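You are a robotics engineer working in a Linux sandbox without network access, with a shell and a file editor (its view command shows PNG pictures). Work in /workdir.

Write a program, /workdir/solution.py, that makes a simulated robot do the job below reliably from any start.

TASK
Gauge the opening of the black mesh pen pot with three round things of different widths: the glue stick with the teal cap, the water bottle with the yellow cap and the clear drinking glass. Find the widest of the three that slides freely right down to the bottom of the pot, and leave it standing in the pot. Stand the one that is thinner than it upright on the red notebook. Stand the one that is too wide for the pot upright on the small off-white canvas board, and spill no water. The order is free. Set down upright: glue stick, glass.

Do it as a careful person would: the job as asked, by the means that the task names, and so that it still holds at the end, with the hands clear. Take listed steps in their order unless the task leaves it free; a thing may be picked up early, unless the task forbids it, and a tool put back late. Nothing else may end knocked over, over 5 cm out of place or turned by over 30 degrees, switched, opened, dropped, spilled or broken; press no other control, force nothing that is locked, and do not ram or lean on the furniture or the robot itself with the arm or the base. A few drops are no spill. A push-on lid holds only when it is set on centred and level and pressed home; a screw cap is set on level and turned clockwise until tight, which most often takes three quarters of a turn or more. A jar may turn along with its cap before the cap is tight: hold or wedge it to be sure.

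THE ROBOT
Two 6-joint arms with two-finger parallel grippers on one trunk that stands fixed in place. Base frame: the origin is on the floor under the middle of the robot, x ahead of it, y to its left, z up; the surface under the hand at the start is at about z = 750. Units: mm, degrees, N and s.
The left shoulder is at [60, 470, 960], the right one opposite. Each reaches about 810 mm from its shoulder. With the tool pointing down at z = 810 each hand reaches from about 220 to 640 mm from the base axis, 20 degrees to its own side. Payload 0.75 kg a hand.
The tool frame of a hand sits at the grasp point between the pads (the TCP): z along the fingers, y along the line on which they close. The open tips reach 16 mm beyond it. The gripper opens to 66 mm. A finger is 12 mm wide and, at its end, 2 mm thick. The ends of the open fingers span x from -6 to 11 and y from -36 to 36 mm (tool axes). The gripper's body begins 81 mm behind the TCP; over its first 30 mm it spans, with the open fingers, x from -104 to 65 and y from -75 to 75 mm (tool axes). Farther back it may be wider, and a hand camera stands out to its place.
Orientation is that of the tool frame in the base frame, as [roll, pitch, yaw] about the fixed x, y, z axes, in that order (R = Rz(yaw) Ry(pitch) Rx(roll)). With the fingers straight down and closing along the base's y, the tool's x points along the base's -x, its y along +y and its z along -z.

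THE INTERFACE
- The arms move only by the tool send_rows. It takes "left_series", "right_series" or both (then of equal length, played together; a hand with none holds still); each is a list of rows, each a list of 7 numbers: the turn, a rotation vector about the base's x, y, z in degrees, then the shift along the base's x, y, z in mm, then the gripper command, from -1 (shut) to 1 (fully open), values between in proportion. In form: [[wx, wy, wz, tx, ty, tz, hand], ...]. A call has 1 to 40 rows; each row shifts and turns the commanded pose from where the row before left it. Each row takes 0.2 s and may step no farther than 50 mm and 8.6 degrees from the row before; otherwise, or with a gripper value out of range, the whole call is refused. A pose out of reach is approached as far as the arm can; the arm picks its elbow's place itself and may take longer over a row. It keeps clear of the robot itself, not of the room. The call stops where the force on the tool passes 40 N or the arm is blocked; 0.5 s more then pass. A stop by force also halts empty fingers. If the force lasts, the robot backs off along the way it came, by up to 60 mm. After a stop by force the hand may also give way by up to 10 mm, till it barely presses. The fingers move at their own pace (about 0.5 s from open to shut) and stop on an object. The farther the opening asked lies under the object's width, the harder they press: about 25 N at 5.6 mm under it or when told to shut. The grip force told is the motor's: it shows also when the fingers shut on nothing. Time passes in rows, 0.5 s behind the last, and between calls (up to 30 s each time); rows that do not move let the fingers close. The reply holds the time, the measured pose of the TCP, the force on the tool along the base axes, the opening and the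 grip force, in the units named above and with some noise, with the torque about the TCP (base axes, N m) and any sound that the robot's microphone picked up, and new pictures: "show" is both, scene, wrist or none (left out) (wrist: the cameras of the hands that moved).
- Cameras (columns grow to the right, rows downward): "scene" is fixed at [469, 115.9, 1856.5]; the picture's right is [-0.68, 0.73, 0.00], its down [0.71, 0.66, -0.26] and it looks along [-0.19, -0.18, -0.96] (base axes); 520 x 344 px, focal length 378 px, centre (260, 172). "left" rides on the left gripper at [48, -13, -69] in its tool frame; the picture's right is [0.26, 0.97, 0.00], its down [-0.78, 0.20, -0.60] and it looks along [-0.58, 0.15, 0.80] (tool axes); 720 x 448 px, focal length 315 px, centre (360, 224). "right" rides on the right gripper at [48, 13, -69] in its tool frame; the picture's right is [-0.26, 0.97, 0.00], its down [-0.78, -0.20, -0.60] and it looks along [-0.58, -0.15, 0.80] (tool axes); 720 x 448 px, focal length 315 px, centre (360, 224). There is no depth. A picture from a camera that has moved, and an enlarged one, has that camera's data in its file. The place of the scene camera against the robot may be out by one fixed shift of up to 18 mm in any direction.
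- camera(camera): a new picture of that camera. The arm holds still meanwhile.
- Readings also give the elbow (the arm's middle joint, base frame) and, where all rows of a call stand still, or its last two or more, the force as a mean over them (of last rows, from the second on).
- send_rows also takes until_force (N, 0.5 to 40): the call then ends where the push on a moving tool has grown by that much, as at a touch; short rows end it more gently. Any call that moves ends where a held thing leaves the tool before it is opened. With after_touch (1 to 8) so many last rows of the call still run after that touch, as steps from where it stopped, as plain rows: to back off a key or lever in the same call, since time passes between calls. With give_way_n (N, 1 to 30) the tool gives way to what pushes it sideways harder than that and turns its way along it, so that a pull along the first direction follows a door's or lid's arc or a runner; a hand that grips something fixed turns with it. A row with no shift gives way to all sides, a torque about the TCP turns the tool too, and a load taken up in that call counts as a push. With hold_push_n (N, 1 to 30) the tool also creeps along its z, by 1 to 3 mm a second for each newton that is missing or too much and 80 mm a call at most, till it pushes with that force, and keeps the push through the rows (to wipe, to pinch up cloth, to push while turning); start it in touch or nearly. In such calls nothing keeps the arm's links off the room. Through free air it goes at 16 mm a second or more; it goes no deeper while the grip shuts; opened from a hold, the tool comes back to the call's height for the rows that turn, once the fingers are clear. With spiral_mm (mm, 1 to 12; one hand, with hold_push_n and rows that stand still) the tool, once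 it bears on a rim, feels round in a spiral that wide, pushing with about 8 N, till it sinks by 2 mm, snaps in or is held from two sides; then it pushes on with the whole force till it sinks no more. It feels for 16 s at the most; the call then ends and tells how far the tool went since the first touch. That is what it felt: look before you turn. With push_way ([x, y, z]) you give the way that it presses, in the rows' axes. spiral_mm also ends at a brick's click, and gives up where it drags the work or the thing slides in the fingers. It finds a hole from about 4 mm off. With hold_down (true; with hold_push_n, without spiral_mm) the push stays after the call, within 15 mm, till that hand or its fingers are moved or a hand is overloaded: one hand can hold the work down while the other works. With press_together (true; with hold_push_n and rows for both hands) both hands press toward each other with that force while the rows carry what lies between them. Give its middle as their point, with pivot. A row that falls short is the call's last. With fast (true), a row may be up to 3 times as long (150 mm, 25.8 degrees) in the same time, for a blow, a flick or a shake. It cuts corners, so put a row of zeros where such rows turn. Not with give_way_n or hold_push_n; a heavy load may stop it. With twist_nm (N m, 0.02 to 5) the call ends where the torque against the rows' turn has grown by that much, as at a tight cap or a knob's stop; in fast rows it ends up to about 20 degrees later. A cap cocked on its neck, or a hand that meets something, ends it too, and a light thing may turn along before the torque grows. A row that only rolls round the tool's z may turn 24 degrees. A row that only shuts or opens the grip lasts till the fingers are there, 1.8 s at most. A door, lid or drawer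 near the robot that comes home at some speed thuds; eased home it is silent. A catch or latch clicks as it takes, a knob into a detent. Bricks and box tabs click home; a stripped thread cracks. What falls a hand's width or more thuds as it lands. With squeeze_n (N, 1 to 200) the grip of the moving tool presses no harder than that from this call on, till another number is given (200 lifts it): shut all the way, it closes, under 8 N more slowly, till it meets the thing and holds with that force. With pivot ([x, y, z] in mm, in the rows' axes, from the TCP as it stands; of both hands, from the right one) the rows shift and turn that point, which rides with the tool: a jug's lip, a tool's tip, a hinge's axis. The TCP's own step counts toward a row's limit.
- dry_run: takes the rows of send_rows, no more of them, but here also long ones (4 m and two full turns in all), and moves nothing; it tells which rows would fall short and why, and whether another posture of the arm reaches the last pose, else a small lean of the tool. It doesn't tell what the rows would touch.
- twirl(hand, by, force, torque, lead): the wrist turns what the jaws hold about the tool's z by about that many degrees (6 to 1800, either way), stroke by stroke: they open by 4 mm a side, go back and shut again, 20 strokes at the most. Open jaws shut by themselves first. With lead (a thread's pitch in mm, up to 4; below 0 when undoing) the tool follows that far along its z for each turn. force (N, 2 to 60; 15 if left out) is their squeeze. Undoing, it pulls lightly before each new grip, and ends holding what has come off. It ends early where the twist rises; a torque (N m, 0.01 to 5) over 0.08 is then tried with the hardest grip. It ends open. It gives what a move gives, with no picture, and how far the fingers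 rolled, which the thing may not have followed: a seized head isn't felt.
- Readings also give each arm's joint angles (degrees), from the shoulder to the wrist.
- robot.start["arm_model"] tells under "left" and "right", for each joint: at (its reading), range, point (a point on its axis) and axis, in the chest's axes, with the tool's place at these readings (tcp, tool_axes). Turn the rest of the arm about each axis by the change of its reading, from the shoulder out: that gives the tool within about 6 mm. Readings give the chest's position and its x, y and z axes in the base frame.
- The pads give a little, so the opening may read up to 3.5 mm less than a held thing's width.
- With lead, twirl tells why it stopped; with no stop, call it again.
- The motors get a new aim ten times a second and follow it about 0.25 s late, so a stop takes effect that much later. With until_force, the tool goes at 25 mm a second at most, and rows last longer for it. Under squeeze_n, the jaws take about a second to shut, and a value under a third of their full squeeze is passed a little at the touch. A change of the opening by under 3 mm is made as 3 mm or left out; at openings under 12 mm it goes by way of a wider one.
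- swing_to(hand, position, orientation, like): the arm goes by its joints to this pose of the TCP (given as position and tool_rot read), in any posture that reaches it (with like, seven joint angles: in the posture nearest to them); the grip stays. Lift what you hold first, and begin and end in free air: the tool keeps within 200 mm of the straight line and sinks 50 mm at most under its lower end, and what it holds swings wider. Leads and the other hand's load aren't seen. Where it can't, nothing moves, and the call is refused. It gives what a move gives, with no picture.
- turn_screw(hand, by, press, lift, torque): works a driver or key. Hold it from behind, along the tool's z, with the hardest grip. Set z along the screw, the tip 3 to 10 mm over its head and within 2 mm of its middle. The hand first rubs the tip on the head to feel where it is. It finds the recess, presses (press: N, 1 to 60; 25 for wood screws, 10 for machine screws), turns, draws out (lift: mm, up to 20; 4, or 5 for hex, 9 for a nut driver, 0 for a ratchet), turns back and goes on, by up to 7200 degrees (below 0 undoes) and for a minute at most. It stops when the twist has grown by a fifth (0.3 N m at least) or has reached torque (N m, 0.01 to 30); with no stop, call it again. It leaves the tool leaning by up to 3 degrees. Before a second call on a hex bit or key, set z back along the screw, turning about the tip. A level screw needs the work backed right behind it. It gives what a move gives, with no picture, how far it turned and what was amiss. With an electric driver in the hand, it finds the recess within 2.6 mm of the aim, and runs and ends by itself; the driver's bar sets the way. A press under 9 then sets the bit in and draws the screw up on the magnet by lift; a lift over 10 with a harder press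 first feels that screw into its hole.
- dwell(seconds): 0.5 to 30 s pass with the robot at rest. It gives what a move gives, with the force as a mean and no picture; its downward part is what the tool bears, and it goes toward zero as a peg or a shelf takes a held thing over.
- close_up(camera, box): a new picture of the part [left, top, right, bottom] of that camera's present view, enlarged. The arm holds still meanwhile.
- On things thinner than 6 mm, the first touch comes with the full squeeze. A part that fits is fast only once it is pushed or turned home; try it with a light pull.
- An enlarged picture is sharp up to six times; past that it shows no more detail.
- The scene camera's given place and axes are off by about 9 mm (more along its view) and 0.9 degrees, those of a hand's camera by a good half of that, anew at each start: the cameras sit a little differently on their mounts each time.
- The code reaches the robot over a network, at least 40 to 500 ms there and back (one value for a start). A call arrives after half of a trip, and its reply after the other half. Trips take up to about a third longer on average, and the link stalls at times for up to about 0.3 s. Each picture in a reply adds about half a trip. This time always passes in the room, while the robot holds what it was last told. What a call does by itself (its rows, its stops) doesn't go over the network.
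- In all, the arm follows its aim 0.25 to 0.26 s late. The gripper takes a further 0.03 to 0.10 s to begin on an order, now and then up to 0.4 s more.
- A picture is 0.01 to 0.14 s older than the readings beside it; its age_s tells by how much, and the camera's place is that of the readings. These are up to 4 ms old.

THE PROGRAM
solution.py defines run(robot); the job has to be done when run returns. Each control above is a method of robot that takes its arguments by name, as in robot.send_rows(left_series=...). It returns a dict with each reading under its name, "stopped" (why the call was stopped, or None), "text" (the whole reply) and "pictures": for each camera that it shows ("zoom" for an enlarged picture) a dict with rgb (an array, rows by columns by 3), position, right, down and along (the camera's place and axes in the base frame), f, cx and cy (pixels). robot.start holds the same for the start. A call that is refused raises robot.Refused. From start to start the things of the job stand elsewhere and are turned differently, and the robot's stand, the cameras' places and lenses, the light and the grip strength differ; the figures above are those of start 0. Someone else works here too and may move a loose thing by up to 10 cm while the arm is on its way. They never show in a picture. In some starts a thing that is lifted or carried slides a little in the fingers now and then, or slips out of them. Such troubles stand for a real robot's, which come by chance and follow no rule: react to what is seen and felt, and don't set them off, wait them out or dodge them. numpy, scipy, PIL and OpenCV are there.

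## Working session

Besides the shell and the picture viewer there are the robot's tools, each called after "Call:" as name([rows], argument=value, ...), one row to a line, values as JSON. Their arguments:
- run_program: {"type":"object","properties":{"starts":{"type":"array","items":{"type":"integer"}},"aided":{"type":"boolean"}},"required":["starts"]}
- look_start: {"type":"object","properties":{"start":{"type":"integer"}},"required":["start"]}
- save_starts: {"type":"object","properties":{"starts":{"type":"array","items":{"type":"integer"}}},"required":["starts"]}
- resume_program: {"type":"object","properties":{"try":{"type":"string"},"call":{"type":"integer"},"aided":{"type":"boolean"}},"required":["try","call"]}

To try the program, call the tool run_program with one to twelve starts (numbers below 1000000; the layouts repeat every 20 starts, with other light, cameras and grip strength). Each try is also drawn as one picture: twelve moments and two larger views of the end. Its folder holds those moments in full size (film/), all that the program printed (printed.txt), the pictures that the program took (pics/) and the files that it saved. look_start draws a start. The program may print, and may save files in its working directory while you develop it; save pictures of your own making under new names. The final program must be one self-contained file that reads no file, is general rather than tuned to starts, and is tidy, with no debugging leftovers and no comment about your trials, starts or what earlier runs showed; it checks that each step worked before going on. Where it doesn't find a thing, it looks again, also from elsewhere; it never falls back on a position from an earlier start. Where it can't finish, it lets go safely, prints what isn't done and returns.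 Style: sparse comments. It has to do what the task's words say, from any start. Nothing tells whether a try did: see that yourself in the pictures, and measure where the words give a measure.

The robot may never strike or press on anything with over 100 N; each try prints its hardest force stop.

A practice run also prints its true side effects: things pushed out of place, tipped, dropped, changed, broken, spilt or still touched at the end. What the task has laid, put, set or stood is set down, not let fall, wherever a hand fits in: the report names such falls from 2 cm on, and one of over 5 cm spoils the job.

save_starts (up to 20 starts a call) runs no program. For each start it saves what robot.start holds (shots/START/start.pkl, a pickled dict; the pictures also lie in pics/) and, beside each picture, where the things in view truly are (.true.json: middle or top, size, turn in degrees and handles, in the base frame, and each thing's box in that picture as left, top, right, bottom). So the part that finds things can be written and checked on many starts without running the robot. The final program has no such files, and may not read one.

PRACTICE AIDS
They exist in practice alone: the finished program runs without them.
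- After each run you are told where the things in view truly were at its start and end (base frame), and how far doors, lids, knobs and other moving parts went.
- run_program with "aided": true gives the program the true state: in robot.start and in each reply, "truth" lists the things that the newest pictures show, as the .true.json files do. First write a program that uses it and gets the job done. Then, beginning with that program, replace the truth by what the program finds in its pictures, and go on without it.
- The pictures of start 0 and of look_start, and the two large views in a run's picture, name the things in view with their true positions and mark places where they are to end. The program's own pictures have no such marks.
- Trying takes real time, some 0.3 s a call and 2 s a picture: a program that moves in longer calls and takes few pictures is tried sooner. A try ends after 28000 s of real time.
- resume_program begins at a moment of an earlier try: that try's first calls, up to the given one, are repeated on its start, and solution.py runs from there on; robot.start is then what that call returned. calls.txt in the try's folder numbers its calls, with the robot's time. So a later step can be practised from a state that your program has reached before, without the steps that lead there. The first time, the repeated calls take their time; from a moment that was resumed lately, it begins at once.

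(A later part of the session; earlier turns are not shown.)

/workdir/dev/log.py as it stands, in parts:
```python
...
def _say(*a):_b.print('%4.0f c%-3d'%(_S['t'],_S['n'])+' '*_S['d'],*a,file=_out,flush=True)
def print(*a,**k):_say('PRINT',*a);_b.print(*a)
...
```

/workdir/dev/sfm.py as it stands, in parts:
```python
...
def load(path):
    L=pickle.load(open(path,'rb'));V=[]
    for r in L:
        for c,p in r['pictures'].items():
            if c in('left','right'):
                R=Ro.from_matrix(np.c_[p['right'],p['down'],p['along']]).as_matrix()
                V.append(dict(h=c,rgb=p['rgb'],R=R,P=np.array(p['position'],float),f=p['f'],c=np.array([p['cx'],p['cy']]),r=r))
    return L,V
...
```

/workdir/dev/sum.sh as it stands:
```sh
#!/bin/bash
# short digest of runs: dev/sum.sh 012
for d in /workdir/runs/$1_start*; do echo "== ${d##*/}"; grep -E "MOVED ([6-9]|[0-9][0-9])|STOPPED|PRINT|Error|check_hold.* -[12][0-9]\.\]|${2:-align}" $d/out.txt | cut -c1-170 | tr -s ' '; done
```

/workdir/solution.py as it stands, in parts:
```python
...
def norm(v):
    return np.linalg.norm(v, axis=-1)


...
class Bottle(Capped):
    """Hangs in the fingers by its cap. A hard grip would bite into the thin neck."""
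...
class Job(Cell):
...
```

Call:
run_program(starts=[105,138,140,141,142,143,144,146], aided=true)

```text
start 105: the program ran to its end; ended at 515 s after 241 calls; force stops 0; side effects: none; picture: runs/030_start105/film.png
truly, at the start (base frame, mm): glue stick middle [480.0, 115.0, 798.0], turned -143.0 degrees; notebook middle [411.0, 309.0, 756.0], turned 33.0 degrees; water bottle middle [506.0, -165.0, 856.0], turned 49.0 degrees; pen pot middle [484.0, -3.0, 799.0], turned 170.0 degrees; brush water glass middle [393.0, -133.0, 796.0], turned 127.0 degrees; small canvas board middle [475.0, -334.0, 751.0], turned -6.0 degrees; lid middle [506.0, -165.0, 960.0], turned 49.0 degrees; white eraser middle [630.0, -355.0, 756.0], turned -65.0 degrees; clear ruler middle [665.0, -121.0, 764.0], turned 92.0 degrees; short yellow pencil middle [676.0, -101.0, 768.0], turned 71.0 degrees; drawing of the hut middle [705.0, -100.0, 763.0], its own corners [[810.0, -248.0, 763.0], [810.0, 49.0, 763.0], [600.0, 48.0, 763.0], [600.0, -249.0, 763.0]], 100% lying open; green soft lead pencil middle [595.0, -500.0, 754.0], turned 86.0 degrees; green writing pad middle [710.0, -102.0, 761.0], turned 93.0 degrees; art brush middle [615.0, 300.0, 755.0], turned -91.0 degrees; blue lap board middle [718.0, -101.0, 755.0], turned 91.0 degrees; lamp shade middle [734.0, -58.0, 1272.0], turned to -0.0 degrees (shut -50.0, open 50.0)
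truly, at the end (base frame, mm): glue stick middle [414.0, 307.0, 811.0], turned -127.0 degrees; notebook middle [411.0, 309.0, 756.0], turned 33.0 degrees; water bottle middle [479.0, -9.0, 860.0], turned 63.0 degrees; pen pot middle [480.0, -8.0, 799.0], turned 169.0 degrees; brush water glass middle [476.0, -335.0, 799.0], turned 96.0 degrees; small canvas board middle [475.0, -334.0, 751.0], turned -6.0 degrees; lid middle [479.0, -9.0, 964.0], turned 63.0 degrees; art brush middle [615.0, 300.0, 755.0], turned -91.0 degrees; white eraser middle [630.0, -355.0, 756.0], turned -65.0 degrees; art brush middle [655.0, 300.0, 755.0], turned -88.0 degrees; green soft lead pencil middle [595.0, -500.0, 754.0], turned 86.0 degrees
truly, parts that move: lamp shade turns from -50 (shut) to 50 (open) degrees: -0 at the start, -0 to -0 on the way, -0 at the end; watercolour box lid turns from 0 (shut) to 115 (open) degrees: 115 at the start, 115 to 115 on the way, 115 at the end

start 138: the program ran to its end; ended at 564 s after 244 calls; force stops 0; side effects: none; picture: runs/030_start138/film.png
truly, at the start (base frame, mm): glue stick middle [372.0, 171.0, 798.0], turned -115.0 degrees; notebook middle [361.0, 439.0, 756.0], turned 12.0 degrees; water bottle middle [340.0, -35.0, 856.0], turned 20.0 degrees; pen pot middle [329.0, 76.0, 799.0], turned 162.0 degrees; brush water glass middle [417.0, -149.0, 796.0], turned -88.0 degrees; small canvas board middle [396.0, -344.0, 751.0], turned 153.0 degrees; lid middle [340.0, -35.0, 960.0], turned 20.0 degrees; clear ruler middle [565.0, -21.0, 764.0], turned 92.0 degrees; short yellow pencil middle [576.0, -1.0, 768.0], turned 71.0 degrees; white eraser middle [530.0, -255.0, 756.0], turned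 -65.0 degrees; drawing of the hut middle [605.0, 0.0, 763.0], its own corners [[710.0, -149.0, 763.0], [710.0, 148.0, 763.0], [500.0, 148.0, 763.0], [500.0, -149.0, 763.0]], 100% lying open; green writing pad middle [610.0, -2.0, 761.0], turned 93.0 degrees; lamp shade middle [634.0, 42.0, 1272.0], turned to -0.0 degrees (shut -50.0, open 50.0); blue lap board middle [618.0, -1.0, 755.0], turned 91.0 degrees; art brush middle [515.0, 400.0, 755.0], turned -91.0 degrees; art brush middle [555.0, 400.0, 755.0], turned -88.0 degrees
truly, at the end (base frame, mm): glue stick middle [365.0, 436.0, 811.0], turned -79.0 degrees; notebook middle [361.0, 439.0, 756.0], turned 12.0 degrees; water bottle middle [327.0, 73.0, 860.0], turned 25.0 degrees; pen pot middle [329.0, 76.0, 799.0], turned 162.0 degrees; brush water glass middle [388.0, -344.0, 799.0], turned -110.0 degrees; small canvas board middle [396.0, -344.0, 751.0], turned 153.0 degrees; lid middle [327.0, 73.0, 964.0], turned 25.0 degrees; art brush middle [515.0, 400.0, 755.0], turned -91.0 degrees; green soft lead pencil middle [495.0, -400.0, 754.0], turned 86.0 degrees; white eraser middle [530.0, -255.0, 756.0], turned -65.0 degrees; art brush middle [555.0, 400.0, 755.0], turned -88.0 degrees; lamp shade middle [634.0, 42.0, 1272.0], turned to -0.0 degrees (shut -50.0, open 50.0); even-sided set square middle [633.0, -436.0, 751.0], turned -86.0 degrees; protractor middle [636.0, -303.0, 751.0], turned -98.0 degrees; long set square middle [549.0, -566.0, 751.0], turned -86.0 degrees; watercolour box middle [655.0, 385.0, 757.0], turned -90.0 degrees
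truly, parts that move: lamp shade turns from -50 (shut) to 50 (open) degrees: -0 at the start, -0 to -0 on the way, -0 at the end; watercolour box lid turns from 0 (shut) to 115 (open) degrees: 115 at the start, 115 to 115 on the way, 115 at the end; shavings drawer slides from 0 (shut) to 50 (open) mm: 0 at the start, 0 to 0 on the way, 0 at the end; lamp arm turns from -25 (shut) to 45 (open) degrees: -0 at the start, -0 to -0 on the way, -0 at the end

start 140: the program ran to its end; ended at 587 s after 244 calls; force stops 0; side effects: none; picture: runs/030_start140/film.png
truly, at the start (base frame, mm): glue stick middle [527.0, 86.0, 798.0], turned 151.0 degrees; notebook middle [434.0, 262.0, 756.0], turned 57.0 degrees; water bottle middle [551.0, -213.0, 856.0], turned -4.0 degrees; pen pot middle [412.0, -69.0, 799.0], turned -174.0 degrees; brush water glass middle [424.0, -257.0, 796.0], turned 7.0 degrees; small canvas board middle [380.0, -470.0, 751.0], turned -35.0 degrees; lid middle [551.0, -213.0, 960.0], turned -4.0 degrees
truly, at the end (base frame, mm): glue stick middle [440.0, 263.0, 811.0], turned 161.0 degrees; notebook middle [434.0, 262.0, 756.0], turned 57.0 degrees; water bottle middle [414.0, -71.0, 860.0], turned 17.0 degrees; pen pot middle [412.0, -69.0, 799.0], turned -174.0 degrees; brush water glass middle [381.0, -473.0, 799.0], turned -25.0 degrees; small canvas board middle [380.0, -470.0, 751.0], turned -35.0 degrees; lid middle [414.0, -71.0, 964.0], turned 17.0 degrees; art brush middle [615.0, 300.0, 755.0], turned -91.0 degrees; white eraser middle [630.0, -355.0, 756.0], turned -65.0 degrees; art brush middle [655.0, 300.0, 755.0], turned -88.0 degrees; green soft lead pencil middle [595.0, -500.0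, 754.0], turned 86.0 degrees
truly, parts that move: lamp shade turns from -50 (shut) to 50 (open) degrees: -0 at the start, -0 to -0 on the way, -0 at the end; watercolour box lid turns from 0 (shut) to 115 (open) degrees: 115 at the start, 115 to 115 on the way, 115 at the end; right table drawer slides from 0 (shut) to 320 (open) mm: 0 at the start, 0 to 0 on the way, 0 at the end

start 141: the program ran to its end; ended at 519 s after 246 calls; force stops 0; side effects: none; picture: runs/030_start141/film.png
truly, at the start (base frame, mm): glue stick middle [402.0, 141.0, 798.0], turned 16.0 degrees; notebook middle [462.0, 358.0, 756.0], turned -114.0 degrees; water bottle middle [388.0, -14.0, 856.0], turned -161.0 degrees; pen pot middle [512.0, 24.0, 799.0], turned -110.0 degrees; brush water glass middle [511.0, -241.0, 796.0], turned -130.0 degrees; small canvas board middle [463.0, -389.0, 751.0], turned -100.0 degrees; lid middle [388.0, -14.0, 960.0], turned -161.0 degrees; white eraser middle [630.0, -305.0, 756.0], turned -65.0 degrees; clear ruler middle [665.0, -71.0, 764.0], turned 92.0 degrees
truly, at the end (base frame, mm): glue stick middle [466.0, 350.0, 811.0], turned 43.0 degrees; notebook middle [462.0, 358.0, 756.0], turned -114.0 degrees; water bottle middle [509.0, 21.0, 860.0], turned -149.0 degrees; pen pot middle [510.0, 24.0, 799.0], turned -110.0 degrees; brush water glass middle [461.0, -391.0, 799.0], turned -144.0 degrees; small canvas board middle [463.0, -389.0, 751.0], turned -100.0 degrees; lid middle [509.0, 21.0, 964.0], turned -149.0 degrees; art brush middle [615.0, 350.0, 755.0], turned -91.0 degrees; white eraser middle [630.0, -305.0, 756.0], turned -65.0 degrees; green soft lead pencil middle [595.0,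 -450.0, 754.0], turned 86.0 degrees; art brush middle [655.0, 350.0, 755.0], turned -88.0 degrees
truly, parts that move: lamp shade turns from -50 (shut) to 50 (open) degrees: -0 at the start, -0 to -0 on the way, -0 at the end; watercolour box lid turns from 0 (shut) to 115 (open) degrees: 115 at the start, 115 to 115 on the way, 115 at the end; lamp arm turns from -25 (shut) to 45 (open) degrees: -0 at the start, -0 to -0 on the way, -0 at the end

start 142: the program ran to its end; ended at 515 s after 251 calls; force stops 0; side effects: none; picture: runs/030_start142/film.png
truly, at the start (base frame, mm): glue stick middle [447.0, 200.0, 798.0], turned -134.0 degrees; notebook middle [321.0, 336.0, 756.0], turned -175.0 degrees; water bottle middle [458.0, -67.0, 856.0], turned -80.0 degrees; pen pot middle [417.0, 100.0, 799.0], turned -104.0 degrees; brush water glass middle [443.0, -162.0, 796.0], turned -176.0 degrees; small canvas board middle [367.0, -397.0, 751.0], turned 71.0 degrees; lid middle [458.0, -67.0, 960.0], turned -80.0 degrees; white eraser middle [580.0, -255.0, 756.0], turned -65.0 degrees; clear ruler middle [615.0, -21.0, 764.0], turned 92.0 degrees; short yellow pencil middle [626.0, -1.0, 768.0], turned 71.0 degrees; drawing of the hut middle [655.0, 0.0, 763.0], its own corners [[760.0, -149.0, 763.0], [760.0, 148.0, 763.0], [550.0, 148.0, 763.0], [550.0, -149.0, 763.0]], 100% lying open; green writing pad middle [660.0, -2.0, 761.0], turned 93.0 degrees; blue lap board middle [668.0, -1.0, 755.0], turned 91.0 degrees
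truly, at the end (base frame, mm): glue stick middle [318.0, 333.0, 811.0], turned -126.0 degrees; notebook middle [321.0, 336.0, 756.0], turned -175.0 degrees; water bottle middle [418.0, 101.0, 860.0], turned -67.0 degrees; pen pot middle [417.0, 100.0, 799.0], turned -104.0 degrees; brush water glass middle [369.0, -400.0, 799.0], turned 157.0 degrees; small canvas board middle [367.0, -397.0, 751.0], turned 71.0 degrees; lid middle [418.0, 101.0, 964.0], turned -67.0 degrees; art brush middle [565.0, 400.0, 755.0], turned -91.0 degrees; green soft lead pencil middle [545.0, -400.0, 754.0], turned 86.0 degrees; white eraser middle [580.0, -255.0, 756.0], turned -65.0 degrees; art brush middle [605.0, 400.0, 755.0], turned -88.0 degrees
truly, parts that move: left table drawer slides from 0 (shut) to 320 (open) mm: 0 at the start, 0 to 0 on the way, 0 at the end; watercolour box lid turns from 0 (shut) to 115 (open) degrees: 115 at the start, 115 to 115 on the way, 115 at the end; right table drawer slides from 0 (shut) to 320 (open) mm: 0 at the start, 0 to 0 on the way, 0 at the end; shavings drawer slides from 0 (shut) to 50 (open) mm: 0 at the start, 0 to 0 on the way, 0 at the end; lamp shade turns from -50 (shut) to 50 (open) degrees: -0 at the start, -0 to -0 on the way, -0 at the end

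start 143: the program ran to its end; ended at 616 s after 295 calls; force stops 0; side effects: none; picture: runs/030_start143/film.png
truly, at the start (base frame, mm): glue stick middle [409.0, 149.0, 798.0], turned 41.0 degrees; notebook middle [428.0, 374.0, 756.0], turned -52.0 degrees; water bottle middle [409.0, -63.0, 856.0], turned -91.0 degrees; pen pot middle [456.0, 72.0, 799.0], turned -84.0 degrees; brush water glass middle [448.0, -194.0, 796.0], turned 5.0 degrees; small canvas board middle [366.0, -379.0, 751.0], turned 41.0 degrees; lid middle [409.0, -63.0, 960.0], turned -91.0 degrees; clear ruler middle [665.0, -71.0, 764.0], turned 92.0 degrees; short yellow pencil middle [676.0, -51.0, 768.0], turned 71.0 degrees; white eraser middle [630.0, -305.0, 756.0], turned -65.0 degrees; art brush middle [615.0, 350.0, 755.0], turned -91.0 degrees
truly, at the end (base frame, mm): glue stick middle [432.0, 369.0, 811.0], turned 66.0 degrees; notebook middle [428.0, 374.0, 756.0], turned -52.0 degrees; water bottle middle [458.0, 72.0, 860.0], turned -80.0 degrees; pen pot middle [456.0, 72.0, 799.0], turned -84.0 degrees; brush water glass middle [364.0, -380.0, 799.0], turned -9.0 degrees; small canvas board middle [366.0, -379.0, 751.0], turned 41.0 degrees; lid middle [458.0, 72.0, 964.0], turned -80.0 degrees; art brush middle [615.0, 350.0, 755.0], turned -91.0 degrees; white eraser middle [630.0, -305.0, 756.0], turned -65.0 degrees; green soft lead pencil middle [595.0, -450.0, 754.0], turned 86.0 degrees; art brush middle [655.0, 350.0, 755.0], turned -88.0 degrees
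truly, parts that move: left table drawer slides from 0 (shut) to 320 (open) mm: 0 at the start, 0 to 0 on the way, 0 at the end; lamp shade turns from -50 (shut) to 50 (open) degrees: -0 at the start, -0 to -0 on the way, -0 at the end; right table drawer slides from 0 (shut) to 320 (open) mm: 0 at the start, 0 to 0 on the way, 0 at the end; watercolour box lid turns from 0 (shut) to 115 (open) degrees: 115 at the start, 115 to 115 on the way, 115 at the end; lamp arm turns from -25 (shut) to 45 (open) degrees: -0 at the start, -0 to -0 on the way, -0 at the end
Looking again: the glass has slipped out

start 144: the program ran to its end; ended at 485 s after 241 calls; force stops 0; side effects: none; picture: runs/030_start144/film.png
truly, at the start (base frame, mm): glue stick middle [426.0, 145.0, 798.0], turned 65.0 degrees; notebook middle [415.0, 431.0, 756.0], turned -108.0 degrees; water bottle middle [353.0, -39.0, 856.0], turned 76.0 degrees; pen pot middle [484.0, 11.0, 799.0], turned 95.0 degrees; brush water glass middle [417.0, -158.0, 796.0], turned -77.0 degrees; small canvas board middle [355.0, -354.0, 751.0], turned 9.0 degrees; lid middle [353.0, -39.0, 960.0], turned 76.0 degrees; short yellow pencil middle [626.0, -1.0, 768.0], turned 71.0 degrees; art brush middle [565.0, 400.0, 755.0], turned -91.0 degrees; clear ruler middle [615.0, -21.0, 764.0], turned 92.0 degrees
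truly, at the end (base frame, mm): glue stick middle [417.0, 427.0, 811.0], turned 99.0 degrees; notebook middle [415.0, 431.0, 756.0], turned -108.0 degrees; water bottle middle [486.0, 10.0, 860.0], turned 89.0 degrees; pen pot middle [484.0, 11.0, 799.0], turned 96.0 degrees; brush water glass middle [354.0, -351.0, 799.0], turned -94.0 degrees; small canvas board middle [355.0, -354.0, 751.0], turned 9.0 degrees; lid middle [486.0, 10.0, 964.0], turned 89.0 degrees; art brush middle [565.0, 400.0, 755.0], turned -91.0 degrees; green soft lead pencil middle [545.0, -400.0, 754.0], turned 86.0 degrees; art brush middle [605.0, 400.0, 755.0], turned -88.0 degrees; white eraser middle [580.0, -255.0, 756.0], turned -65.0 degrees
truly, parts that move: watercolour box lid turns from 0 (shut) to 115 (open) degrees: 115 at the start, 115 to 115 on the way, 115 at the end; lamp shade turns from -50 (shut) to 50 (open) degrees: -0 at the start, -0 to -0 on the way, -0 at the end; shavings drawer slides from 0 (shut) to 50 (open) mm: 0 at the start, 0 to 0 on the way, 0 at the end; lamp switch slides from 0 (shut) to 3 (open) mm: -0 at the start, -0 to -0 on the way, -0 at the end; lamp arm turns from -25 (shut) to 45 (open) degrees: -0 at the start, -0 to -0 on the way, -0 at the end

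start 146: the program ran to its end; ended at 504 s after 243 calls; force stops 0; side effects: none; picture: runs/030_start146/film.png
truly, at the start (base frame, mm): glue stick middle [314.0, 208.0, 798.0], turned -47.0 degrees; notebook middle [318.0, 358.0, 756.0], turned -82.0 degrees; water bottle middle [354.0, -47.0, 856.0], turned -104.0 degrees; pen pot middle [415.0, 109.0, 799.0], turned -25.0 degrees; brush water glass middle [253.0, -44.0, 796.0], turned 162.0 degrees; small canvas board middle [391.0, -251.0, 751.0], turned -120.0 degrees; lid middle [354.0, -47.0, 960.0], turned -104.0 degrees; clear ruler middle [565.0, -21.0, 764.0], turned 92.0 degrees; short yellow pencil middle [576.0, -1.0, 768.0], turned 71.0 degrees; white eraser middle [530.0, -255.0, 756.0], turned -65.0 degrees; drawing of the hut middle [605.0, 0.0, 763.0], its own corners [[710.0, -149.0, 763.0], [710.0, 148.0, 763.0], [500.0, 148.0, 763.0], [500.0, -149.0, 763.0]], 100% lying open; green writing pad middle [610.0, -2.0, 761.0], turned 93.0 degrees; blue lap board middle [618.0, -1.0, 755.0], turned 91.0 degrees
truly, at the end (base frame, mm): glue stick middle [319.0, 352.0, 811.0], turned -25.0 degrees; notebook middle [318.0, 358.0, 756.0], turned -82.0 degrees; water bottle middle [418.0, 109.0, 860.0], turned -89.0 degrees; pen pot middle [415.0, 109.0, 799.0], turned -25.0 degrees; brush water glass middle [388.0, -250.0, 799.0], turned 130.0 degrees; small canvas board middle [391.0, -251.0, 751.0], turned -120.0 degrees; lid middle [418.0, 109.0, 964.0], turned -89.0 degrees; art brush middle [515.0, 400.0, 755.0], turned -91.0 degrees; green soft lead pencil middle [495.0, -400.0, 754.0], turned 86.0 degrees; white eraser middle [530.0, -255.0, 756.0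], turned -65.0 degrees; art brush middle [555.0, 400.0, 755.0], turned -88.0 degrees; even-sided set square middle [633.0, -436.0, 751.0], turned -86.0 degrees; protractor middle [636.0, -303.0, 751.0], turned -98.0 degrees; watercolour box middle [655.0, 385.0, 757.0], turned -90.0 degrees; long set square middle [549.0, -566.0, 751.0], turned -86.0 degrees; watercolour box lid middle [730.0, 385.0, 813.0], turned to 115.0 degrees (shut 0.0, open 115.0)
truly, parts that move: watercolour box lid turns from 0 (shut) to 115 (open) degrees: 115 at the start, 115 to 115 on the way, 115 at the end; lamp switch slides from 0 (shut) to 3 (open) mm: -0 at the start, -0 to -0 on the way, -0 at the end; lamp shade turns from -50 (shut) to 50 (open) degrees: -0 at the start, -0 to -0 on the way, -0 at the end; lamp arm turns from -25 (shut) to 45 (open) degrees: -0 at the start, -0 to -0 on the way, -0 at the end
```

```bash
cd /workdir && grep -E "MOVED ([2-9][0-9]|1[0-9][0-9]|1[2-9])" runs/*/out.txt | cut -c6-150; dev/sum.sh 030 "True o|relocate|TROUBLE|lower" | grep -v "check_hold.*False"
```

```text
013_start8/out.txt: 115 c53       ~ book [352 382 750   0] MOVED 14
015_start15/out.txt: 271 c117       ~ pot [449 109 750   0] MOVED 78
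016_start104/out.txt: 696 c319      ~ pot [501  23 750   0] MOVED 20
016_start105/out.txt:1678 c860      ~ book [468 354 750   0] MOVED 73
017_start104/out.txt: 449 c211      ~ pot [475  -7 750   0] MOVED 20
017_start107/out.txt: 431 c213      ~ pot [431 -11 750   0] MOVED 16
017_start107/out.txt: 435 c214      ~ pot [403 -57 750   0] MOVED 53
017_start107/out.txt: 438 c215    ~ bottle [401 -55 851   6] MOVED 98
017_start107/out.txt: 449 c217      ~ bottle [ 536 -287  750    0] MOVED 288
== 030_start105
 133 c58 lower left [407. 308. 763.] -> 0.5 
 309 c141 lower right [480.7 -3.8 754. ] -> 4.4 
 440 c206 lower right [ 475. -336. 753.] -> -0.7 
== 030_start138
 145 c60 lower left [363. 440. 763.] -> 0.6 
 288 c125 lower right [ 399. -344. 753.] -> -0.0 
 478 c209 lower right [330.8 75.9 754. ] -> 1.6 
== 030_start140
 152 c60 lower left [443. 260. 763.] -> -0.0 
 301 c126 lower right [ 383. -472. 753.] -> -1.2 
 498 c209 lower right [415.4 -71.2 754. ] -> 3.0 
== 030_start141
 134 c62 lower left [459. 348. 763.] -> 0.2 
 264 c129 lower right [ 455. -392. 753.] -> 0.1 
 441 c211 lower left [508.6 18.6 754. ] -> 3.9 
== 030_start142
 135 c64 lower left [323. 332. 763.] -> 0.6 
 270 c133 lower right [ 363. -404. 753.] -> -0.3 
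 439 c216 lower right [420. 94.9 754. ] -> 1.1 
== 030_start143
 136 c63 lower left [427. 368. 763.] -> 1.2 
 241 c113 carry TROUBLE the glass has slipped out
 241 c113 deliver TROUBLE the glass has slipped out
 241 c113 PRINT Looking again: the glass has slipped out
 418 c196 lower left [452.2 73.8 754. ] -> 1.7 
 544 c260 lower right [ 363. -380. 753.] -> 1.3 
== 030_start144
 128 c61 lower left [415. 432. 763.] -> -0.5 
 248 c125 lower right [ 359. -348. 753.] -> 0.4 
 411 c206 lower left [489.9 16.2 754. ] -> 3.1 
== 030_start146
 130 c61 lower left [311. 356. 763.] -> 0.4 
 302 c141 lower left [407.6 112.4 754. ] -> 3.2 
 432 c208 lower right [ 383. -248. 753.] -> 1.7 
```

```bash
cd /workdir && ls -d runs/0* | wc -l; grep -hE "PRINT" runs/*/out.txt | sed 's/.*PRINT//' | sort | uniq -c | sort -rn; grep -B4 -E "PRINT.*slipped" runs/*/out.txt | grep -E "~|PRINT|check_hold" | cut -c6-150
```

```text
80
     10  Looking again: the notebook is not where it was
      6  Looking again: the glue stick does not come to rest in its place
      4  Looking again: the glass is not where it was
      3  Looking again: the pen pot is not where it was
      3  Looking again: the glass has slid too far
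      3  Looking again: a move was stopped (stopped in row 5 (left hand): the force on the tool passed its limit at 40 N (the readings are from after the stop); the commanded pose is now the measured one)
      2  Looking again: the glass has slipped out
      2  Looking again: something is in the way
      1  Not done: glass, water bottle
      1  Looking again: the notebook is out of sight
      1  Looking again: the notebook has been moved out of sight
      1  Looking again: the glass does not come to rest in its place
      1  Looking again: the glass and the pen pot are not both to be seen
016_start102/out.txt- 325 c170       ~ glass [ 443 -162  769    1] 
016_start102/out.txt- 325 c170   check_hold TROUBLE the glass has slipped out
016_start102/out.txt: 325 c170 PRINT Looking again: the glass has slipped out
030_start143/out.txt- 241 c113      ~ glass [ 434 -245  747   16] 
030_start143/out.txt: 241 c113 PRINT Looking again: the glass has slipped out
```

```bash
cd /workdir && grep -A22 "pick glass" runs/030_start143/out.txt | head -30 | cut -c1-170; cat dev/t30.py; python3 dev/t30.py 030_start143 108 118 right; python3 - <<'EOF'
import pickle
L=pickle.load(open('/workdir/runs/030_start143/log.pkl','rb'))
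print(L[113][2]['text'][:900]);print(len(L[113][1]['right_series']))
EOF
```

```text
 234 c109  pick glass right grasp ->  
 237 c110      ~ glass [ 448 -193  766    1] 
 237 c111   check_hold right -> False o 4.0 foot [ 444.9 -192.1  767.1] slid 0
 237 c112   disturbed right glass -> () tick 0.01 ttle 0.02  pot 0.04 book 0.02 oard 0.02
 241 c113      ~ glass [ 434 -245  747   16] 
 241 c113  carry TROUBLE the glass has slipped out
 241 c113 deliver TROUBLE the glass has slipped out
 241 c113 PRINT Looking again: the glass has slipped out
 243 c114      ~ glass [ 430 -243  750    0] 
 246 c115  release right ->  
 246 c115 put_down right ->  
 318 c149 locate ->  stick [427.6 367.5 762.2] ottle [405.1 -63.8 750. ] glass [ 428.9 -245.9  750. ] n pot [451.9  71.  750. ] ebook [427. 368. 750.] board [ 363. -380. 
   TRUE stick [432 369 763   0] book [428 374 750   0] bottle [409 -63 750   0] pot [456  72 750   0] glass [ 430 -243  750    0] board [ 366 -379  750    0]
 318 c149 choose (glass water bottle) 1 -> plan(water bottle 28 left cost 0.0 > pen pot) 
 334 c151   flip left ->  
 344 c156    disturbed left water bottle -> () tick 0.00 lass 0.05  pot 0.00 book 0.04 oard 0.02
 344 c156   confirm left water bottle -> [408.1 -63.8 750. ] [ 4. -2.  1.]0.34
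 347 c159    disturbed left water bottle -> () tick 0.00 lass 0.05  pot 0.00 book 0.02 oard 0.02
 347 c159   confirm left water bottle -> [408.1 -64.8 750. ] [ 0. -1.  1.]0.34
 351 c160   settle ->  err [ 1.   1.5 -2. ] 0.3 calls 0
 355 c162  pick water bottle left grasp ->  
 359 c163      ~ bottle [409 -62 794   1] 
 359 c164   check_hold left -> False o 26.4 foot [404.5 -60.5 795.3] slid -2
--
 517 c241  pick glass right grasp ->  
 519 c242      ~ glass [ 430 -245  769    1] 
 519 c243   check_hold right -> False o 3.7 foot [ 426.8 -244.7  770.1] slid 0
 519 c244   disturbed right glass -> () tick 0.03 ttle 0.03  pot 0.02 book 0.02 oard 0.02
 523 c245      ~ glass [ 407 -291  771    3] 
 523 c246   check_hold right -> False o 3.1 foot [ 405.  -291.1  774.1] slid -2
exec(open('/workdir/dev/off.py').read())
r=Run('runs/'+sys.argv[1]);side=sys.argv[4];arm=r.job.arms[side=='right']
for i in range(int(sys.argv[2]),int(sys.argv[3])):
    n,k,x=r.L[i]
    if 'left_position' not in x or n=='camera':continue
    r.goto(i);rows=np.array(k.get(side+'_series',[[0]*7]))
    print(i,len(rows),'cmd',rows[:,3:6].sum(0),'p',np.array(x[side+'_position']),'F',np.array(x[side+'_force']),'T',np.array(x[side+'_torque']),'q',arm.q,'el',np.array(x[side+'_elbow']).astype(int),x.get('sound',''))
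108 6 cmd [0. 0. 0.] p [ 473.7 -217.5  824. ] F [6.5 2.1 7.8] T [-0.2  0.2  0. ] q [29.9 34.9 84.8  4.3 59.4 -2.9] el [ 251 -360 1172] 
110 8 cmd [ 7.8  4.6 47.5] p [ 473.  -217.5  840.9] F [  0.9   0.5 -14.2] T [ 0.2 -0.4 -0.1] q [30.  33.7 83.3  4.  63.  -2.5] el [ 246 -362 1175] 
113 13 cmd [-26.6 -52.8  -3.3] p [ 449.2 -266.7  847.9] F [16.8 10.5 -7.6] T [0.  0.3 0. ] q [26.  25.3 96.6  4.1 57.6 -1.9] el [ 223 -390 1206] 
114 6 cmd [0. 0. 0.] p [ 450.2 -266.8  851.9] F [11.7  5.6 -5.5] T [-0.   0.2  0. ] q [25.9 24.8 96.6  4.1 57.5 -1.9] el [ 222 -391 1207] 
115 14 cmd [ 2.4  0.9 72.8] p [ 452.9 -266.1  921. ] F [-1.8  0.  -9.5] T [ 0.2 -0.3 -0.1] q [25.9 19.7 90.2  3.6 69.2 -1. ] el [ 200 -401 1222] 
116 14 cmd [ -3.2  -1.5 125.1] p [ 455.7 -264.6 1049. ] F [-4.2 -1.8 -9.7] T [ 0.2 -0.3 -0. ] q [25.9 16.5 70.2  3.4 92.2  0.4] el [ 188 -407 1231] 
117 1 cmd [0 0 0] p [ 455.9 -264.3 1051.3] F [ 1.5 -0.6 -5.7] T [ 0.1 -0.3  0. ] q [25.9 16.3 69.9  3.4 92.3  0.4] el [ 186 -408 1230] 
time: 240.8
left_position: [389.1, 328.9, 1085.8]
left_tool_rot: [179.6, 3.9, 96.7]
left_force: [-2.8, 0.7, -0.2]
left_torque: [0.04, -0.03, 0.04]
left_opening: 66.0
left_grip_force: 0.1
left_joint angles: [21.4, -1.6, 0.0, 87.1, 3.2, 92.3, -61.8]
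left_elbow: [108.0, 451.0, 1262.0]
right_position: [449.2, -266.7, 847.9]
right_tool_rot: [176.6, 0.6, -154.3]
right_force: [16.8, 10.5, -7.6]
right_torque: [0.04, 0.29, 0.01]
right_opening: 11.5
right_grip_force: 3.2
right_joint angles: [26.0, 25.3, 0.0, 96.6, 4.1, 57.6, -1.9]
right_elbow: [223.9, -390.1, 1206.0]
right joints allow a turn about the tool's z of: [170.0, -170.0]
chest position: [0.1, 0.1, 960.0]
chest axes: [[1.0, 0.0, -0.0001], [0.0, 1.0, 0.0], [0.0001, 0.0, 1.0]]
head pan, tilt: [4.3, 42.2]
13
```

```bash
cd /workdir && python3 - <<'EOF'
import pickle
L=pickle.load(open('/workdir/runs/016_start102/log.pkl','rb'))
for i in range(165,174):
    n,k,r=L[i];print(i,n,r.get('time'),r.get('right_opening'),r.get('right_grip_force'),r.get('right_position'),r.get('stopped'),[(t['centre'],t['tilt']) for t in r.get('truth',[]) if 'glass' in t['name']])
EOF
cat > dev/fault.py <<'EOF'

_STICKS={0:(527,86),1:(402,141),2:(447,200),3:(409,149),4:(426,145),6:(314,208),5:(480,115),18:(372,171)}
def _layout():
    s=_S['T']['stick'][:2];return min(_STICKS,key=lambda k:norm(s-_STICKS[k]))
_once=set()
def _first(k):
    if k in _once:return False
    _once.add(k);_say('FAULT',k);return True
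_choose=Job.choose
def _c(s,*a):
    if _layout() in(2,3):Bottle.reach=600
    p=_choose(s,*a)
    if _layout()==1 and p.thing is s.stick and _first('stick moved'):s.stick.foot=s.stick.foot+[30,35,0]
    if _layout()==5 and p.thing is s.glass and _first('glass moved'):s.glass.foot=s.glass.foot+[10,-8,0]
    return p
Job.choose=_c
_pick=Job.pick
def _p(s,thing,arm,g):
    _pick(s,thing,arm,g);L=_layout()
    if L==4 and thing is s.bottle and _first('pot moved'):s.pot.foot=s.pot.foot+[-20,70,0]
    if L==5 and thing is s.bottle and _first('pot moved'):s.pot.foot=s.pot.foot+[-22,-10,0]
    if L==6 and thing is s.stick and _first('book moved'):s.notebook.foot=s.notebook.foot+[80,20,0];_S['alarm']=[2,s.notebook]
    if L==1 and thing is s.glass and _first('board moved'):s.board.foot=s.board.foot+[-80,-20,0];_S['alarm']=[2,s.board]
Job.pick=_p
_dist=Job.disturbed
def _d(s,*a):
    r=_dist(s,*a)
    if 'alarm' in _S:
        _S['alarm'][0]-=1
        if _S['alarm'][0]<0:return [_S.pop('alarm')[1]]
    return r
Job.disturbed=_d
EOF
cat src/*.py dev/log.py dev/fault.py > solution.py
```

```text
165 send_rows 319.1 36.0 0.1 [439.8, -199.6, 826.1] None [([443.0, -162.0, 796.0], 0)]
166 send_rows 320.5 4.0 30.0 [439.7, -199.0, 825.2] None [([440.0, -162.0, 796.0], 1)]
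167 send_rows 322.8 4.0 29.6 [438.8, -200.3, 842.3] None [([440.0, -164.0, 813.0], 1)]
168 camera None None None None None [([440.0, -164.0, 813.0], 1)]
169 send_rows 325.3 13.6 0.1 [440.4, -199.7, 864.7] None [([440.0, -181.0, 805.0], 22)]
170 camera None None None None None [([443.0, -162.0, 816.0], 1)]
171 send_rows 327.3 36.0 0.1 [441.5, -198.1, 870.0] None [([446.0, -167.0, 796.0], 0)]
172 send_rows 330.8 36.0 0.2 [442.1, -197.4, 938.6] None [([446.0, -167.0, 796.0], 0)]
173 send_rows 333.8 36.0 0.2 [443.0, -197.1, 1041.2] None [([446.0, -167.0, 796.0], 0)]
```

Call:
run_program(starts=[161,162,163,164,165,166], aided=true)

```text
start 161: the program ran to its end; ended at 1859 s after 787 calls; force stops 0; side effects: none; picture: runs/031_start161/film.png
truly, at the start (base frame, mm): glue stick middle [402.0, 141.0, 798.0], turned 16.0 degrees; notebook middle [462.0, 358.0, 756.0], turned -114.0 degrees; water bottle middle [388.0, -14.0, 856.0], turned -161.0 degrees; pen pot middle [512.0, 24.0, 799.0], turned -110.0 degrees; brush water glass middle [511.0, -241.0, 796.0], turned -130.0 degrees; small canvas board middle [463.0, -389.0, 751.0], turned -100.0 degrees; lid middle [388.0, -14.0, 960.0], turned -161.0 degrees; white eraser middle [630.0, -305.0, 756.0], turned -65.0 degrees; clear ruler middle [665.0, -71.0, 764.0], turned 92.0 degrees; green soft lead pencil middle [595.0, -450.0, 754.0], turned 86.0 degrees; short yellow pencil middle [676.0, -51.0, 768.0], turned 71.0 degrees; art brush middle [615.0, 350.0, 755.0], turned -91.0 degrees
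truly, at the end (base frame, mm): glue stick middle [464.0, 353.0, 811.0], turned 45.0 degrees; notebook middle [462.0, 358.0, 756.0], turned -114.0 degrees; water bottle middle [442.0, -137.0, 856.0], turned 179.0 degrees; pen pot middle [512.0, 24.0, 799.0], turned -110.0 degrees; brush water glass middle [467.0, -387.0, 799.0], turned -145.0 degrees; small canvas board middle [463.0, -389.0, 751.0], turned -100.0 degrees; lid middle [442.0, -137.0, 960.0], turned 179.0 degrees; art brush middle [615.0, 350.0, 755.0], turned -91.0 degrees; white eraser middle [630.0, -305.0, 756.0], turned -65.0 degrees; green soft lead pencil middle [595.0, -450.0, 754.0], turned 86.0 degrees; art brush middle [655.0, 350.0, 755.0], turned -88.0 degrees
truly, parts that move: lamp shade turns from -50 (shut) to 50 (open) degrees: -0 at the start, -0 to -0 on the way, -0 at the end; watercolour box lid turns from 0 (shut) to 115 (open) degrees: 115 at the start, 115 to 115 on the way, 115 at the end
Looking again: the glue stick is not where it was
Not done: water bottle

start 162: the program ran to its end; ended at 667 s after 312 calls; force stops 0; side effects: none; picture: runs/031_start162/film.png
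truly, at the start (base frame, mm): glue stick middle [447.0, 200.0, 798.0], turned -134.0 degrees; notebook middle [321.0, 336.0, 756.0], turned -175.0 degrees; water bottle middle [458.0, -67.0, 856.0], turned -80.0 degrees; pen pot middle [417.0, 100.0, 799.0], turned -104.0 degrees; brush water glass middle [443.0, -162.0, 796.0], turned -176.0 degrees; small canvas board middle [367.0, -397.0, 751.0], turned 71.0 degrees; lid middle [458.0, -67.0, 960.0], turned -80.0 degrees; white eraser middle [580.0, -255.0, 756.0], turned -65.0 degrees; clear ruler middle [615.0, -21.0, 764.0], turned 92.0 degrees; short yellow pencil middle [626.0, -1.0, 768.0], turned 71.0 degrees; drawing of the hut middle [655.0, 0.0, 763.0], its own corners [[760.0, -148.0, 763.0], [760.0, 149.0, 763.0], [550.0, 148.0, 763.0], [550.0, -149.0, 763.0]], 100% lying open; green writing pad middle [660.0, -2.0, 761.0], turned 93.0 degrees; lamp shade middle [684.0, 42.0, 1272.0], turned to -0.0 degrees (shut -50.0, open 50.0); green soft lead pencil middle [545.0, -400.0, 754.0], turned 86.0 degrees; art brush middle [565.0, 400.0, 755.0], turned -91.0 degrees
truly, at the end (base frame, mm): glue stick middle [322.0, 333.0, 811.0], turned -127.0 degrees; notebook middle [321.0, 336.0, 756.0], turned -175.0 degrees; water bottle middle [416.0, 102.0, 860.0], turned -52.0 degrees; pen pot middle [417.0, 100.0, 799.0], turned -104.0 degrees; brush water glass middle [366.0, -399.0, 799.0], turned 158.0 degrees; small canvas board middle [367.0, -397.0, 751.0], turned 71.0 degrees; lid middle [416.0, 102.0, 964.0], turned -52.0 degrees; green soft lead pencil middle [545.0, -400.0, 754.0], turned 86.0 degrees; art brush middle [565.0, 400.0, 755.0], turned -91.0 degrees; white eraser middle [580.0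, -255.0, 756.0], turned -65.0 degrees; art brush middle [605.0, 400.0, 755.0], turned -88.0 degrees
truly, parts that move: lamp shade turns from -50 (shut) to 50 (open) degrees: -0 at the start, -0 to -0 on the way, -0 at the end; left table drawer slides from 0 (shut) to 320 (open) mm: 0 at the start, 0 to 0 on the way, 0 at the end; watercolour box lid turns from 0 (shut) to 115 (open) degrees: 115 at the start, 115 to 115 on the way, 115 at the end; lamp arm turns from -25 (shut) to 45 (open) degrees: -0 at the start, -0 to -0 on the way, -0 at the end; right table drawer slides from 0 (shut) to 320 (open) mm: 0 at the start, 0 to 0 on the way, 0 at the end; shavings drawer slides from 0 (shut) to 50 (open) mm: 0 at the start, 0 to 0 on the way, 0 at the end; lamp switch slides from 0 (shut) to 3 (open) mm: -0 at the start, -0 to -0 on the way, -0 at the end

start 163: the program ran to its end; ended at 943 s after 433 calls; force stops 0; side effects: none; picture: runs/031_start163/film.png
truly, at the start (base frame, mm): glue stick middle [409.0, 149.0, 798.0], turned 41.0 degrees; notebook middle [428.0, 374.0, 756.0], turned -52.0 degrees; water bottle middle [409.0, -63.0, 856.0], turned -91.0 degrees; pen pot middle [456.0, 72.0, 799.0], turned -84.0 degrees; brush water glass middle [448.0, -194.0, 796.0], turned 5.0 degrees; small canvas board middle [366.0, -379.0, 751.0], turned 41.0 degrees; lid middle [409.0, -63.0, 960.0], turned -91.0 degrees; clear ruler middle [665.0, -71.0, 764.0], turned 92.0 degrees; short yellow pencil middle [676.0, -51.0, 768.0], turned 71.0 degrees; white eraser middle [630.0, -305.0, 756.0], turned -65.0 degrees
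truly, at the end (base frame, mm): glue stick middle [431.0, 369.0, 811.0], turned 67.0 degrees; notebook middle [428.0, 374.0, 756.0], turned -52.0 degrees; water bottle middle [459.0, 72.0, 860.0], turned -72.0 degrees; pen pot middle [456.0, 72.0, 799.0], turned -84.0 degrees; brush water glass middle [366.0, -377.0, 799.0], turned -10.0 degrees; small canvas board middle [366.0, -379.0, 751.0], turned 41.0 degrees; lid middle [459.0, 72.0, 964.0], turned -72.0 degrees; art brush middle [615.0, 350.0, 755.0], turned -91.0 degrees; white eraser middle [630.0, -305.0, 756.0], turned -65.0 degrees; green soft lead pencil middle [595.0, -450.0, 754.0], turned 86.0 degrees; art brush middle [655.0, 350.0, 755.0], turned -88.0 degrees
truly, parts that move: left table drawer slides from 0 (shut) to 320 (open) mm: 0 at the start, 0 to 0 on the way, 0 at the end; right table drawer slides from 0 (shut) to 320 (open) mm: 0 at the start, 0 to 0 on the way, 0 at the end; lamp shade turns from -50 (shut) to 50 (open) degrees: -0 at the start, -0 to -0 on the way, -0 at the end; watercolour box lid turns from 0 (shut) to 115 (open) degrees: 115 at the start, 115 to 115 on the way, 115 at the end; lamp arm turns from -25 (shut) to 45 (open) degrees: -0 at the start, -0 to -0 on the way, -0 at the end

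start 164: the program ran to its end; ended at 1975 s after 819 calls; force stops 0; side effects: none; picture: runs/031_start164/film.png
truly, at the start (base frame, mm): glue stick middle [426.0, 145.0, 798.0], turned 65.0 degrees; notebook middle [415.0, 431.0, 756.0], turned -108.0 degrees; water bottle middle [353.0, -39.0, 856.0], turned 76.0 degrees; pen pot middle [484.0, 11.0, 799.0], turned 95.0 degrees; brush water glass middle [417.0, -158.0, 796.0], turned -77.0 degrees; small canvas board middle [355.0, -354.0, 751.0], turned 9.0 degrees; lid middle [353.0, -39.0, 960.0], turned 76.0 degrees; art brush middle [565.0, 400.0, 755.0], turned -91.0 degrees; white eraser middle [580.0, -255.0, 756.0], turned -65.0 degrees; art brush middle [605.0, 400.0, 755.0], turned -88.0 degrees; short yellow pencil middle [626.0, -1.0, 768.0], turned 71.0 degrees; clear ruler middle [615.0, -21.0, 764.0], turned 92.0 degrees; lamp shade middle [684.0, 42.0, 1272.0], turned to -0.0 degrees (shut -50.0, open 50.0); drawing of the hut middle [655.0, 0.0, 763.0], its own corners [[760.0, -148.0, 763.0], [760.0, 149.0, 763.0], [550.0, 148.0, 763.0], [550.0, -149.0, 763.0]], 100% lying open; green writing pad middle [660.0, -2.0, 761.0], turned 93.0 degrees; green soft lead pencil middle [545.0, -400.0, 754.0], turned 86.0 degrees
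truly, at the end (base frame, mm): glue stick middle [417.0, 427.0, 811.0], turned 99.0 degrees; notebook middle [415.0, 431.0, 756.0], turned -108.0 degrees; water bottle middle [353.0, -65.0, 856.0], turned 67.0 degrees; pen pot middle [484.0, 11.0, 799.0], turned 95.0 degrees; brush water glass middle [356.0, -351.0, 799.0], turned -105.0 degrees; small canvas board middle [355.0, -354.0, 751.0], turned 9.0 degrees; lid middle [353.0, -65.0, 960.0], turned 67.0 degrees; art brush middle [565.0, 400.0, 755.0], turned -91.0 degrees; green soft lead pencil middle [545.0, -400.0, 754.0], turned 86.0 degrees; art brush middle [605.0, 400.0, 755.0], turned -88.0 degrees; white eraser middle [580.0, -255.0, 756.0], turned -65.0 degrees
truly, parts that move: lamp shade turns from -50 (shut) to 50 (open) degrees: -0 at the start, -0 to -0 on the way, -0 at the end; watercolour box lid turns from 0 (shut) to 115 (open) degrees: 115 at the start, 115 to 115 on the way, 115 at the end; shavings drawer slides from 0 (shut) to 50 (open) mm: 0 at the start, 0 to 0 on the way, 0 at the end
Not done: water bottle

start 165: the program ran to its end; ended at 1787 s after 823 calls; force stops 0; side effects: none; picture: runs/031_start165/film.png
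truly, at the start (base frame, mm): glue stick middle [480.0, 115.0, 798.0], turned -143.0 degrees; notebook middle [411.0, 309.0, 756.0], turned 33.0 degrees; water bottle middle [506.0, -165.0, 856.0], turned 49.0 degrees; pen pot middle [484.0, -3.0, 799.0], turned 170.0 degrees; brush water glass middle [393.0, -133.0, 796.0], turned 127.0 degrees; small canvas board middle [475.0, -334.0, 751.0], turned -6.0 degrees; lid middle [506.0, -165.0, 960.0], turned 49.0 degrees
truly, at the end (base frame, mm): glue stick middle [415.0, 307.0, 811.0], turned -128.0 degrees; notebook middle [411.0, 309.0, 756.0], turned 33.0 degrees; water bottle middle [402.0, -160.0, 856.0], turned 55.0 degrees; pen pot middle [484.0, -3.0, 799.0], turned 170.0 degrees; brush water glass middle [476.0, -338.0, 799.0], turned 103.0 degrees; small canvas board middle [475.0, -334.0, 751.0], turned -6.0 degrees; lid middle [402.0, -160.0, 960.0], turned 55.0 degrees; art brush middle [615.0, 300.0, 755.0], turned -91.0 degrees; white eraser middle [630.0, -355.0, 756.0], turned -65.0 degrees; art brush middle [655.0, 300.0, 755.0], turned -88.0 degrees; green soft lead pencil middle [595.0, -500.0, 754.0], turned 86.0 degrees
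truly, parts that move: lamp shade turns from -50 (shut) to 50 (open) degrees: -0 at the start, -0 to -0 on the way, -0 at the end; watercolour box lid turns from 0 (shut) to 115 (open) degrees: 115 at the start, 115 to 115 on the way, 115 at the end
Not done: water bottle

start 166: the program ran to its end; ended at 1062 s after 428 calls; force stops 0; side effects: none; picture: runs/031_start166/film.png
truly, at the start (base frame, mm): glue stick middle [314.0, 208.0, 798.0], turned -47.0 degrees; notebook middle [318.0, 358.0, 756.0], turned -82.0 degrees; water bottle middle [354.0, -47.0, 856.0], turned -104.0 degrees; pen pot middle [415.0, 109.0, 799.0], turned -25.0 degrees; brush water glass middle [253.0, -44.0, 796.0], turned 162.0 degrees; small canvas board middle [391.0, -251.0, 751.0], turned -120.0 degrees; lid middle [354.0, -47.0, 960.0], turned -104.0 degrees; clear ruler middle [565.0, -21.0, 764.0], turned 92.0 degrees; short yellow pencil middle [576.0, -1.0, 768.0], turned 71.0 degrees; art brush middle [515.0, 400.0, 755.0], turned -91.0 degrees; drawing of the hut middle [605.0, 0.0, 763.0], its own corners [[710.0, -148.0, 763.0], [710.0, 149.0, 763.0], [500.0, 148.0, 763.0], [500.0, -149.0, 763.0]], 100% lying open; white eraser middle [530.0, -255.0, 756.0], turned -65.0 degrees; green writing pad middle [610.0, -2.0, 761.0], turned 93.0 degrees
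truly, at the end (base frame, mm): glue stick middle [320.0, 353.0, 811.0], turned -27.0 degrees; notebook middle [318.0, 358.0, 756.0], turned -82.0 degrees; water bottle middle [417.0, 108.0, 860.0], turned -90.0 degrees; pen pot middle [416.0, 110.0, 799.0], turned -25.0 degrees; brush water glass middle [394.0, -249.0, 799.0], turned 123.0 degrees; small canvas board middle [391.0, -251.0, 751.0], turned -120.0 degrees; lid middle [417.0, 108.0, 964.0], turned -90.0 degrees; art brush middle [515.0, 400.0, 755.0], turned -91.0 degrees; green soft lead pencil middle [495.0, -400.0, 754.0], turned 86.0 degrees; art brush middle [555.0, 400.0, 755.0], turned -88.0 degrees; white eraser middle [530.0, -255.0, 756.0], turned -65.0 degrees; watercolour box middle [655.0, 385.0, 757.0], turned -90.0 degrees; watercolour box lid middle [729.0, 385.0, 813.0], turned to 115.0 degrees (shut 0.0, open 115.0); long set square middle [549.0, -566.0, 751.0], turned -86.0 degrees; even-sided set square middle [633.0, -435.0, 751.0], turned -86.0 degrees; protractor middle [636.0, -303.0, 751.0], turned -98.0 degrees
truly, parts that move: watercolour box lid turns from 0 (shut) to 115 (open) degrees: 115 at the start, 115 to 115 on the way, 115 at the end; lamp switch slides from 0 (shut) to 3 (open) mm: -0 at the start, -0 to -0 on the way, -0 at the end; lamp shade turns from -50 (shut) to 50 (open) degrees: -0 at the start, -0 to -0 on the way, -0 at the end; lamp arm turns from -25 (shut) to 45 (open) degrees: -0 at the start, -0 to -0 on the way, -0 at the end
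Looking again: the notebook is out of sight
Looking again: nothing that is left can be found and reached
```

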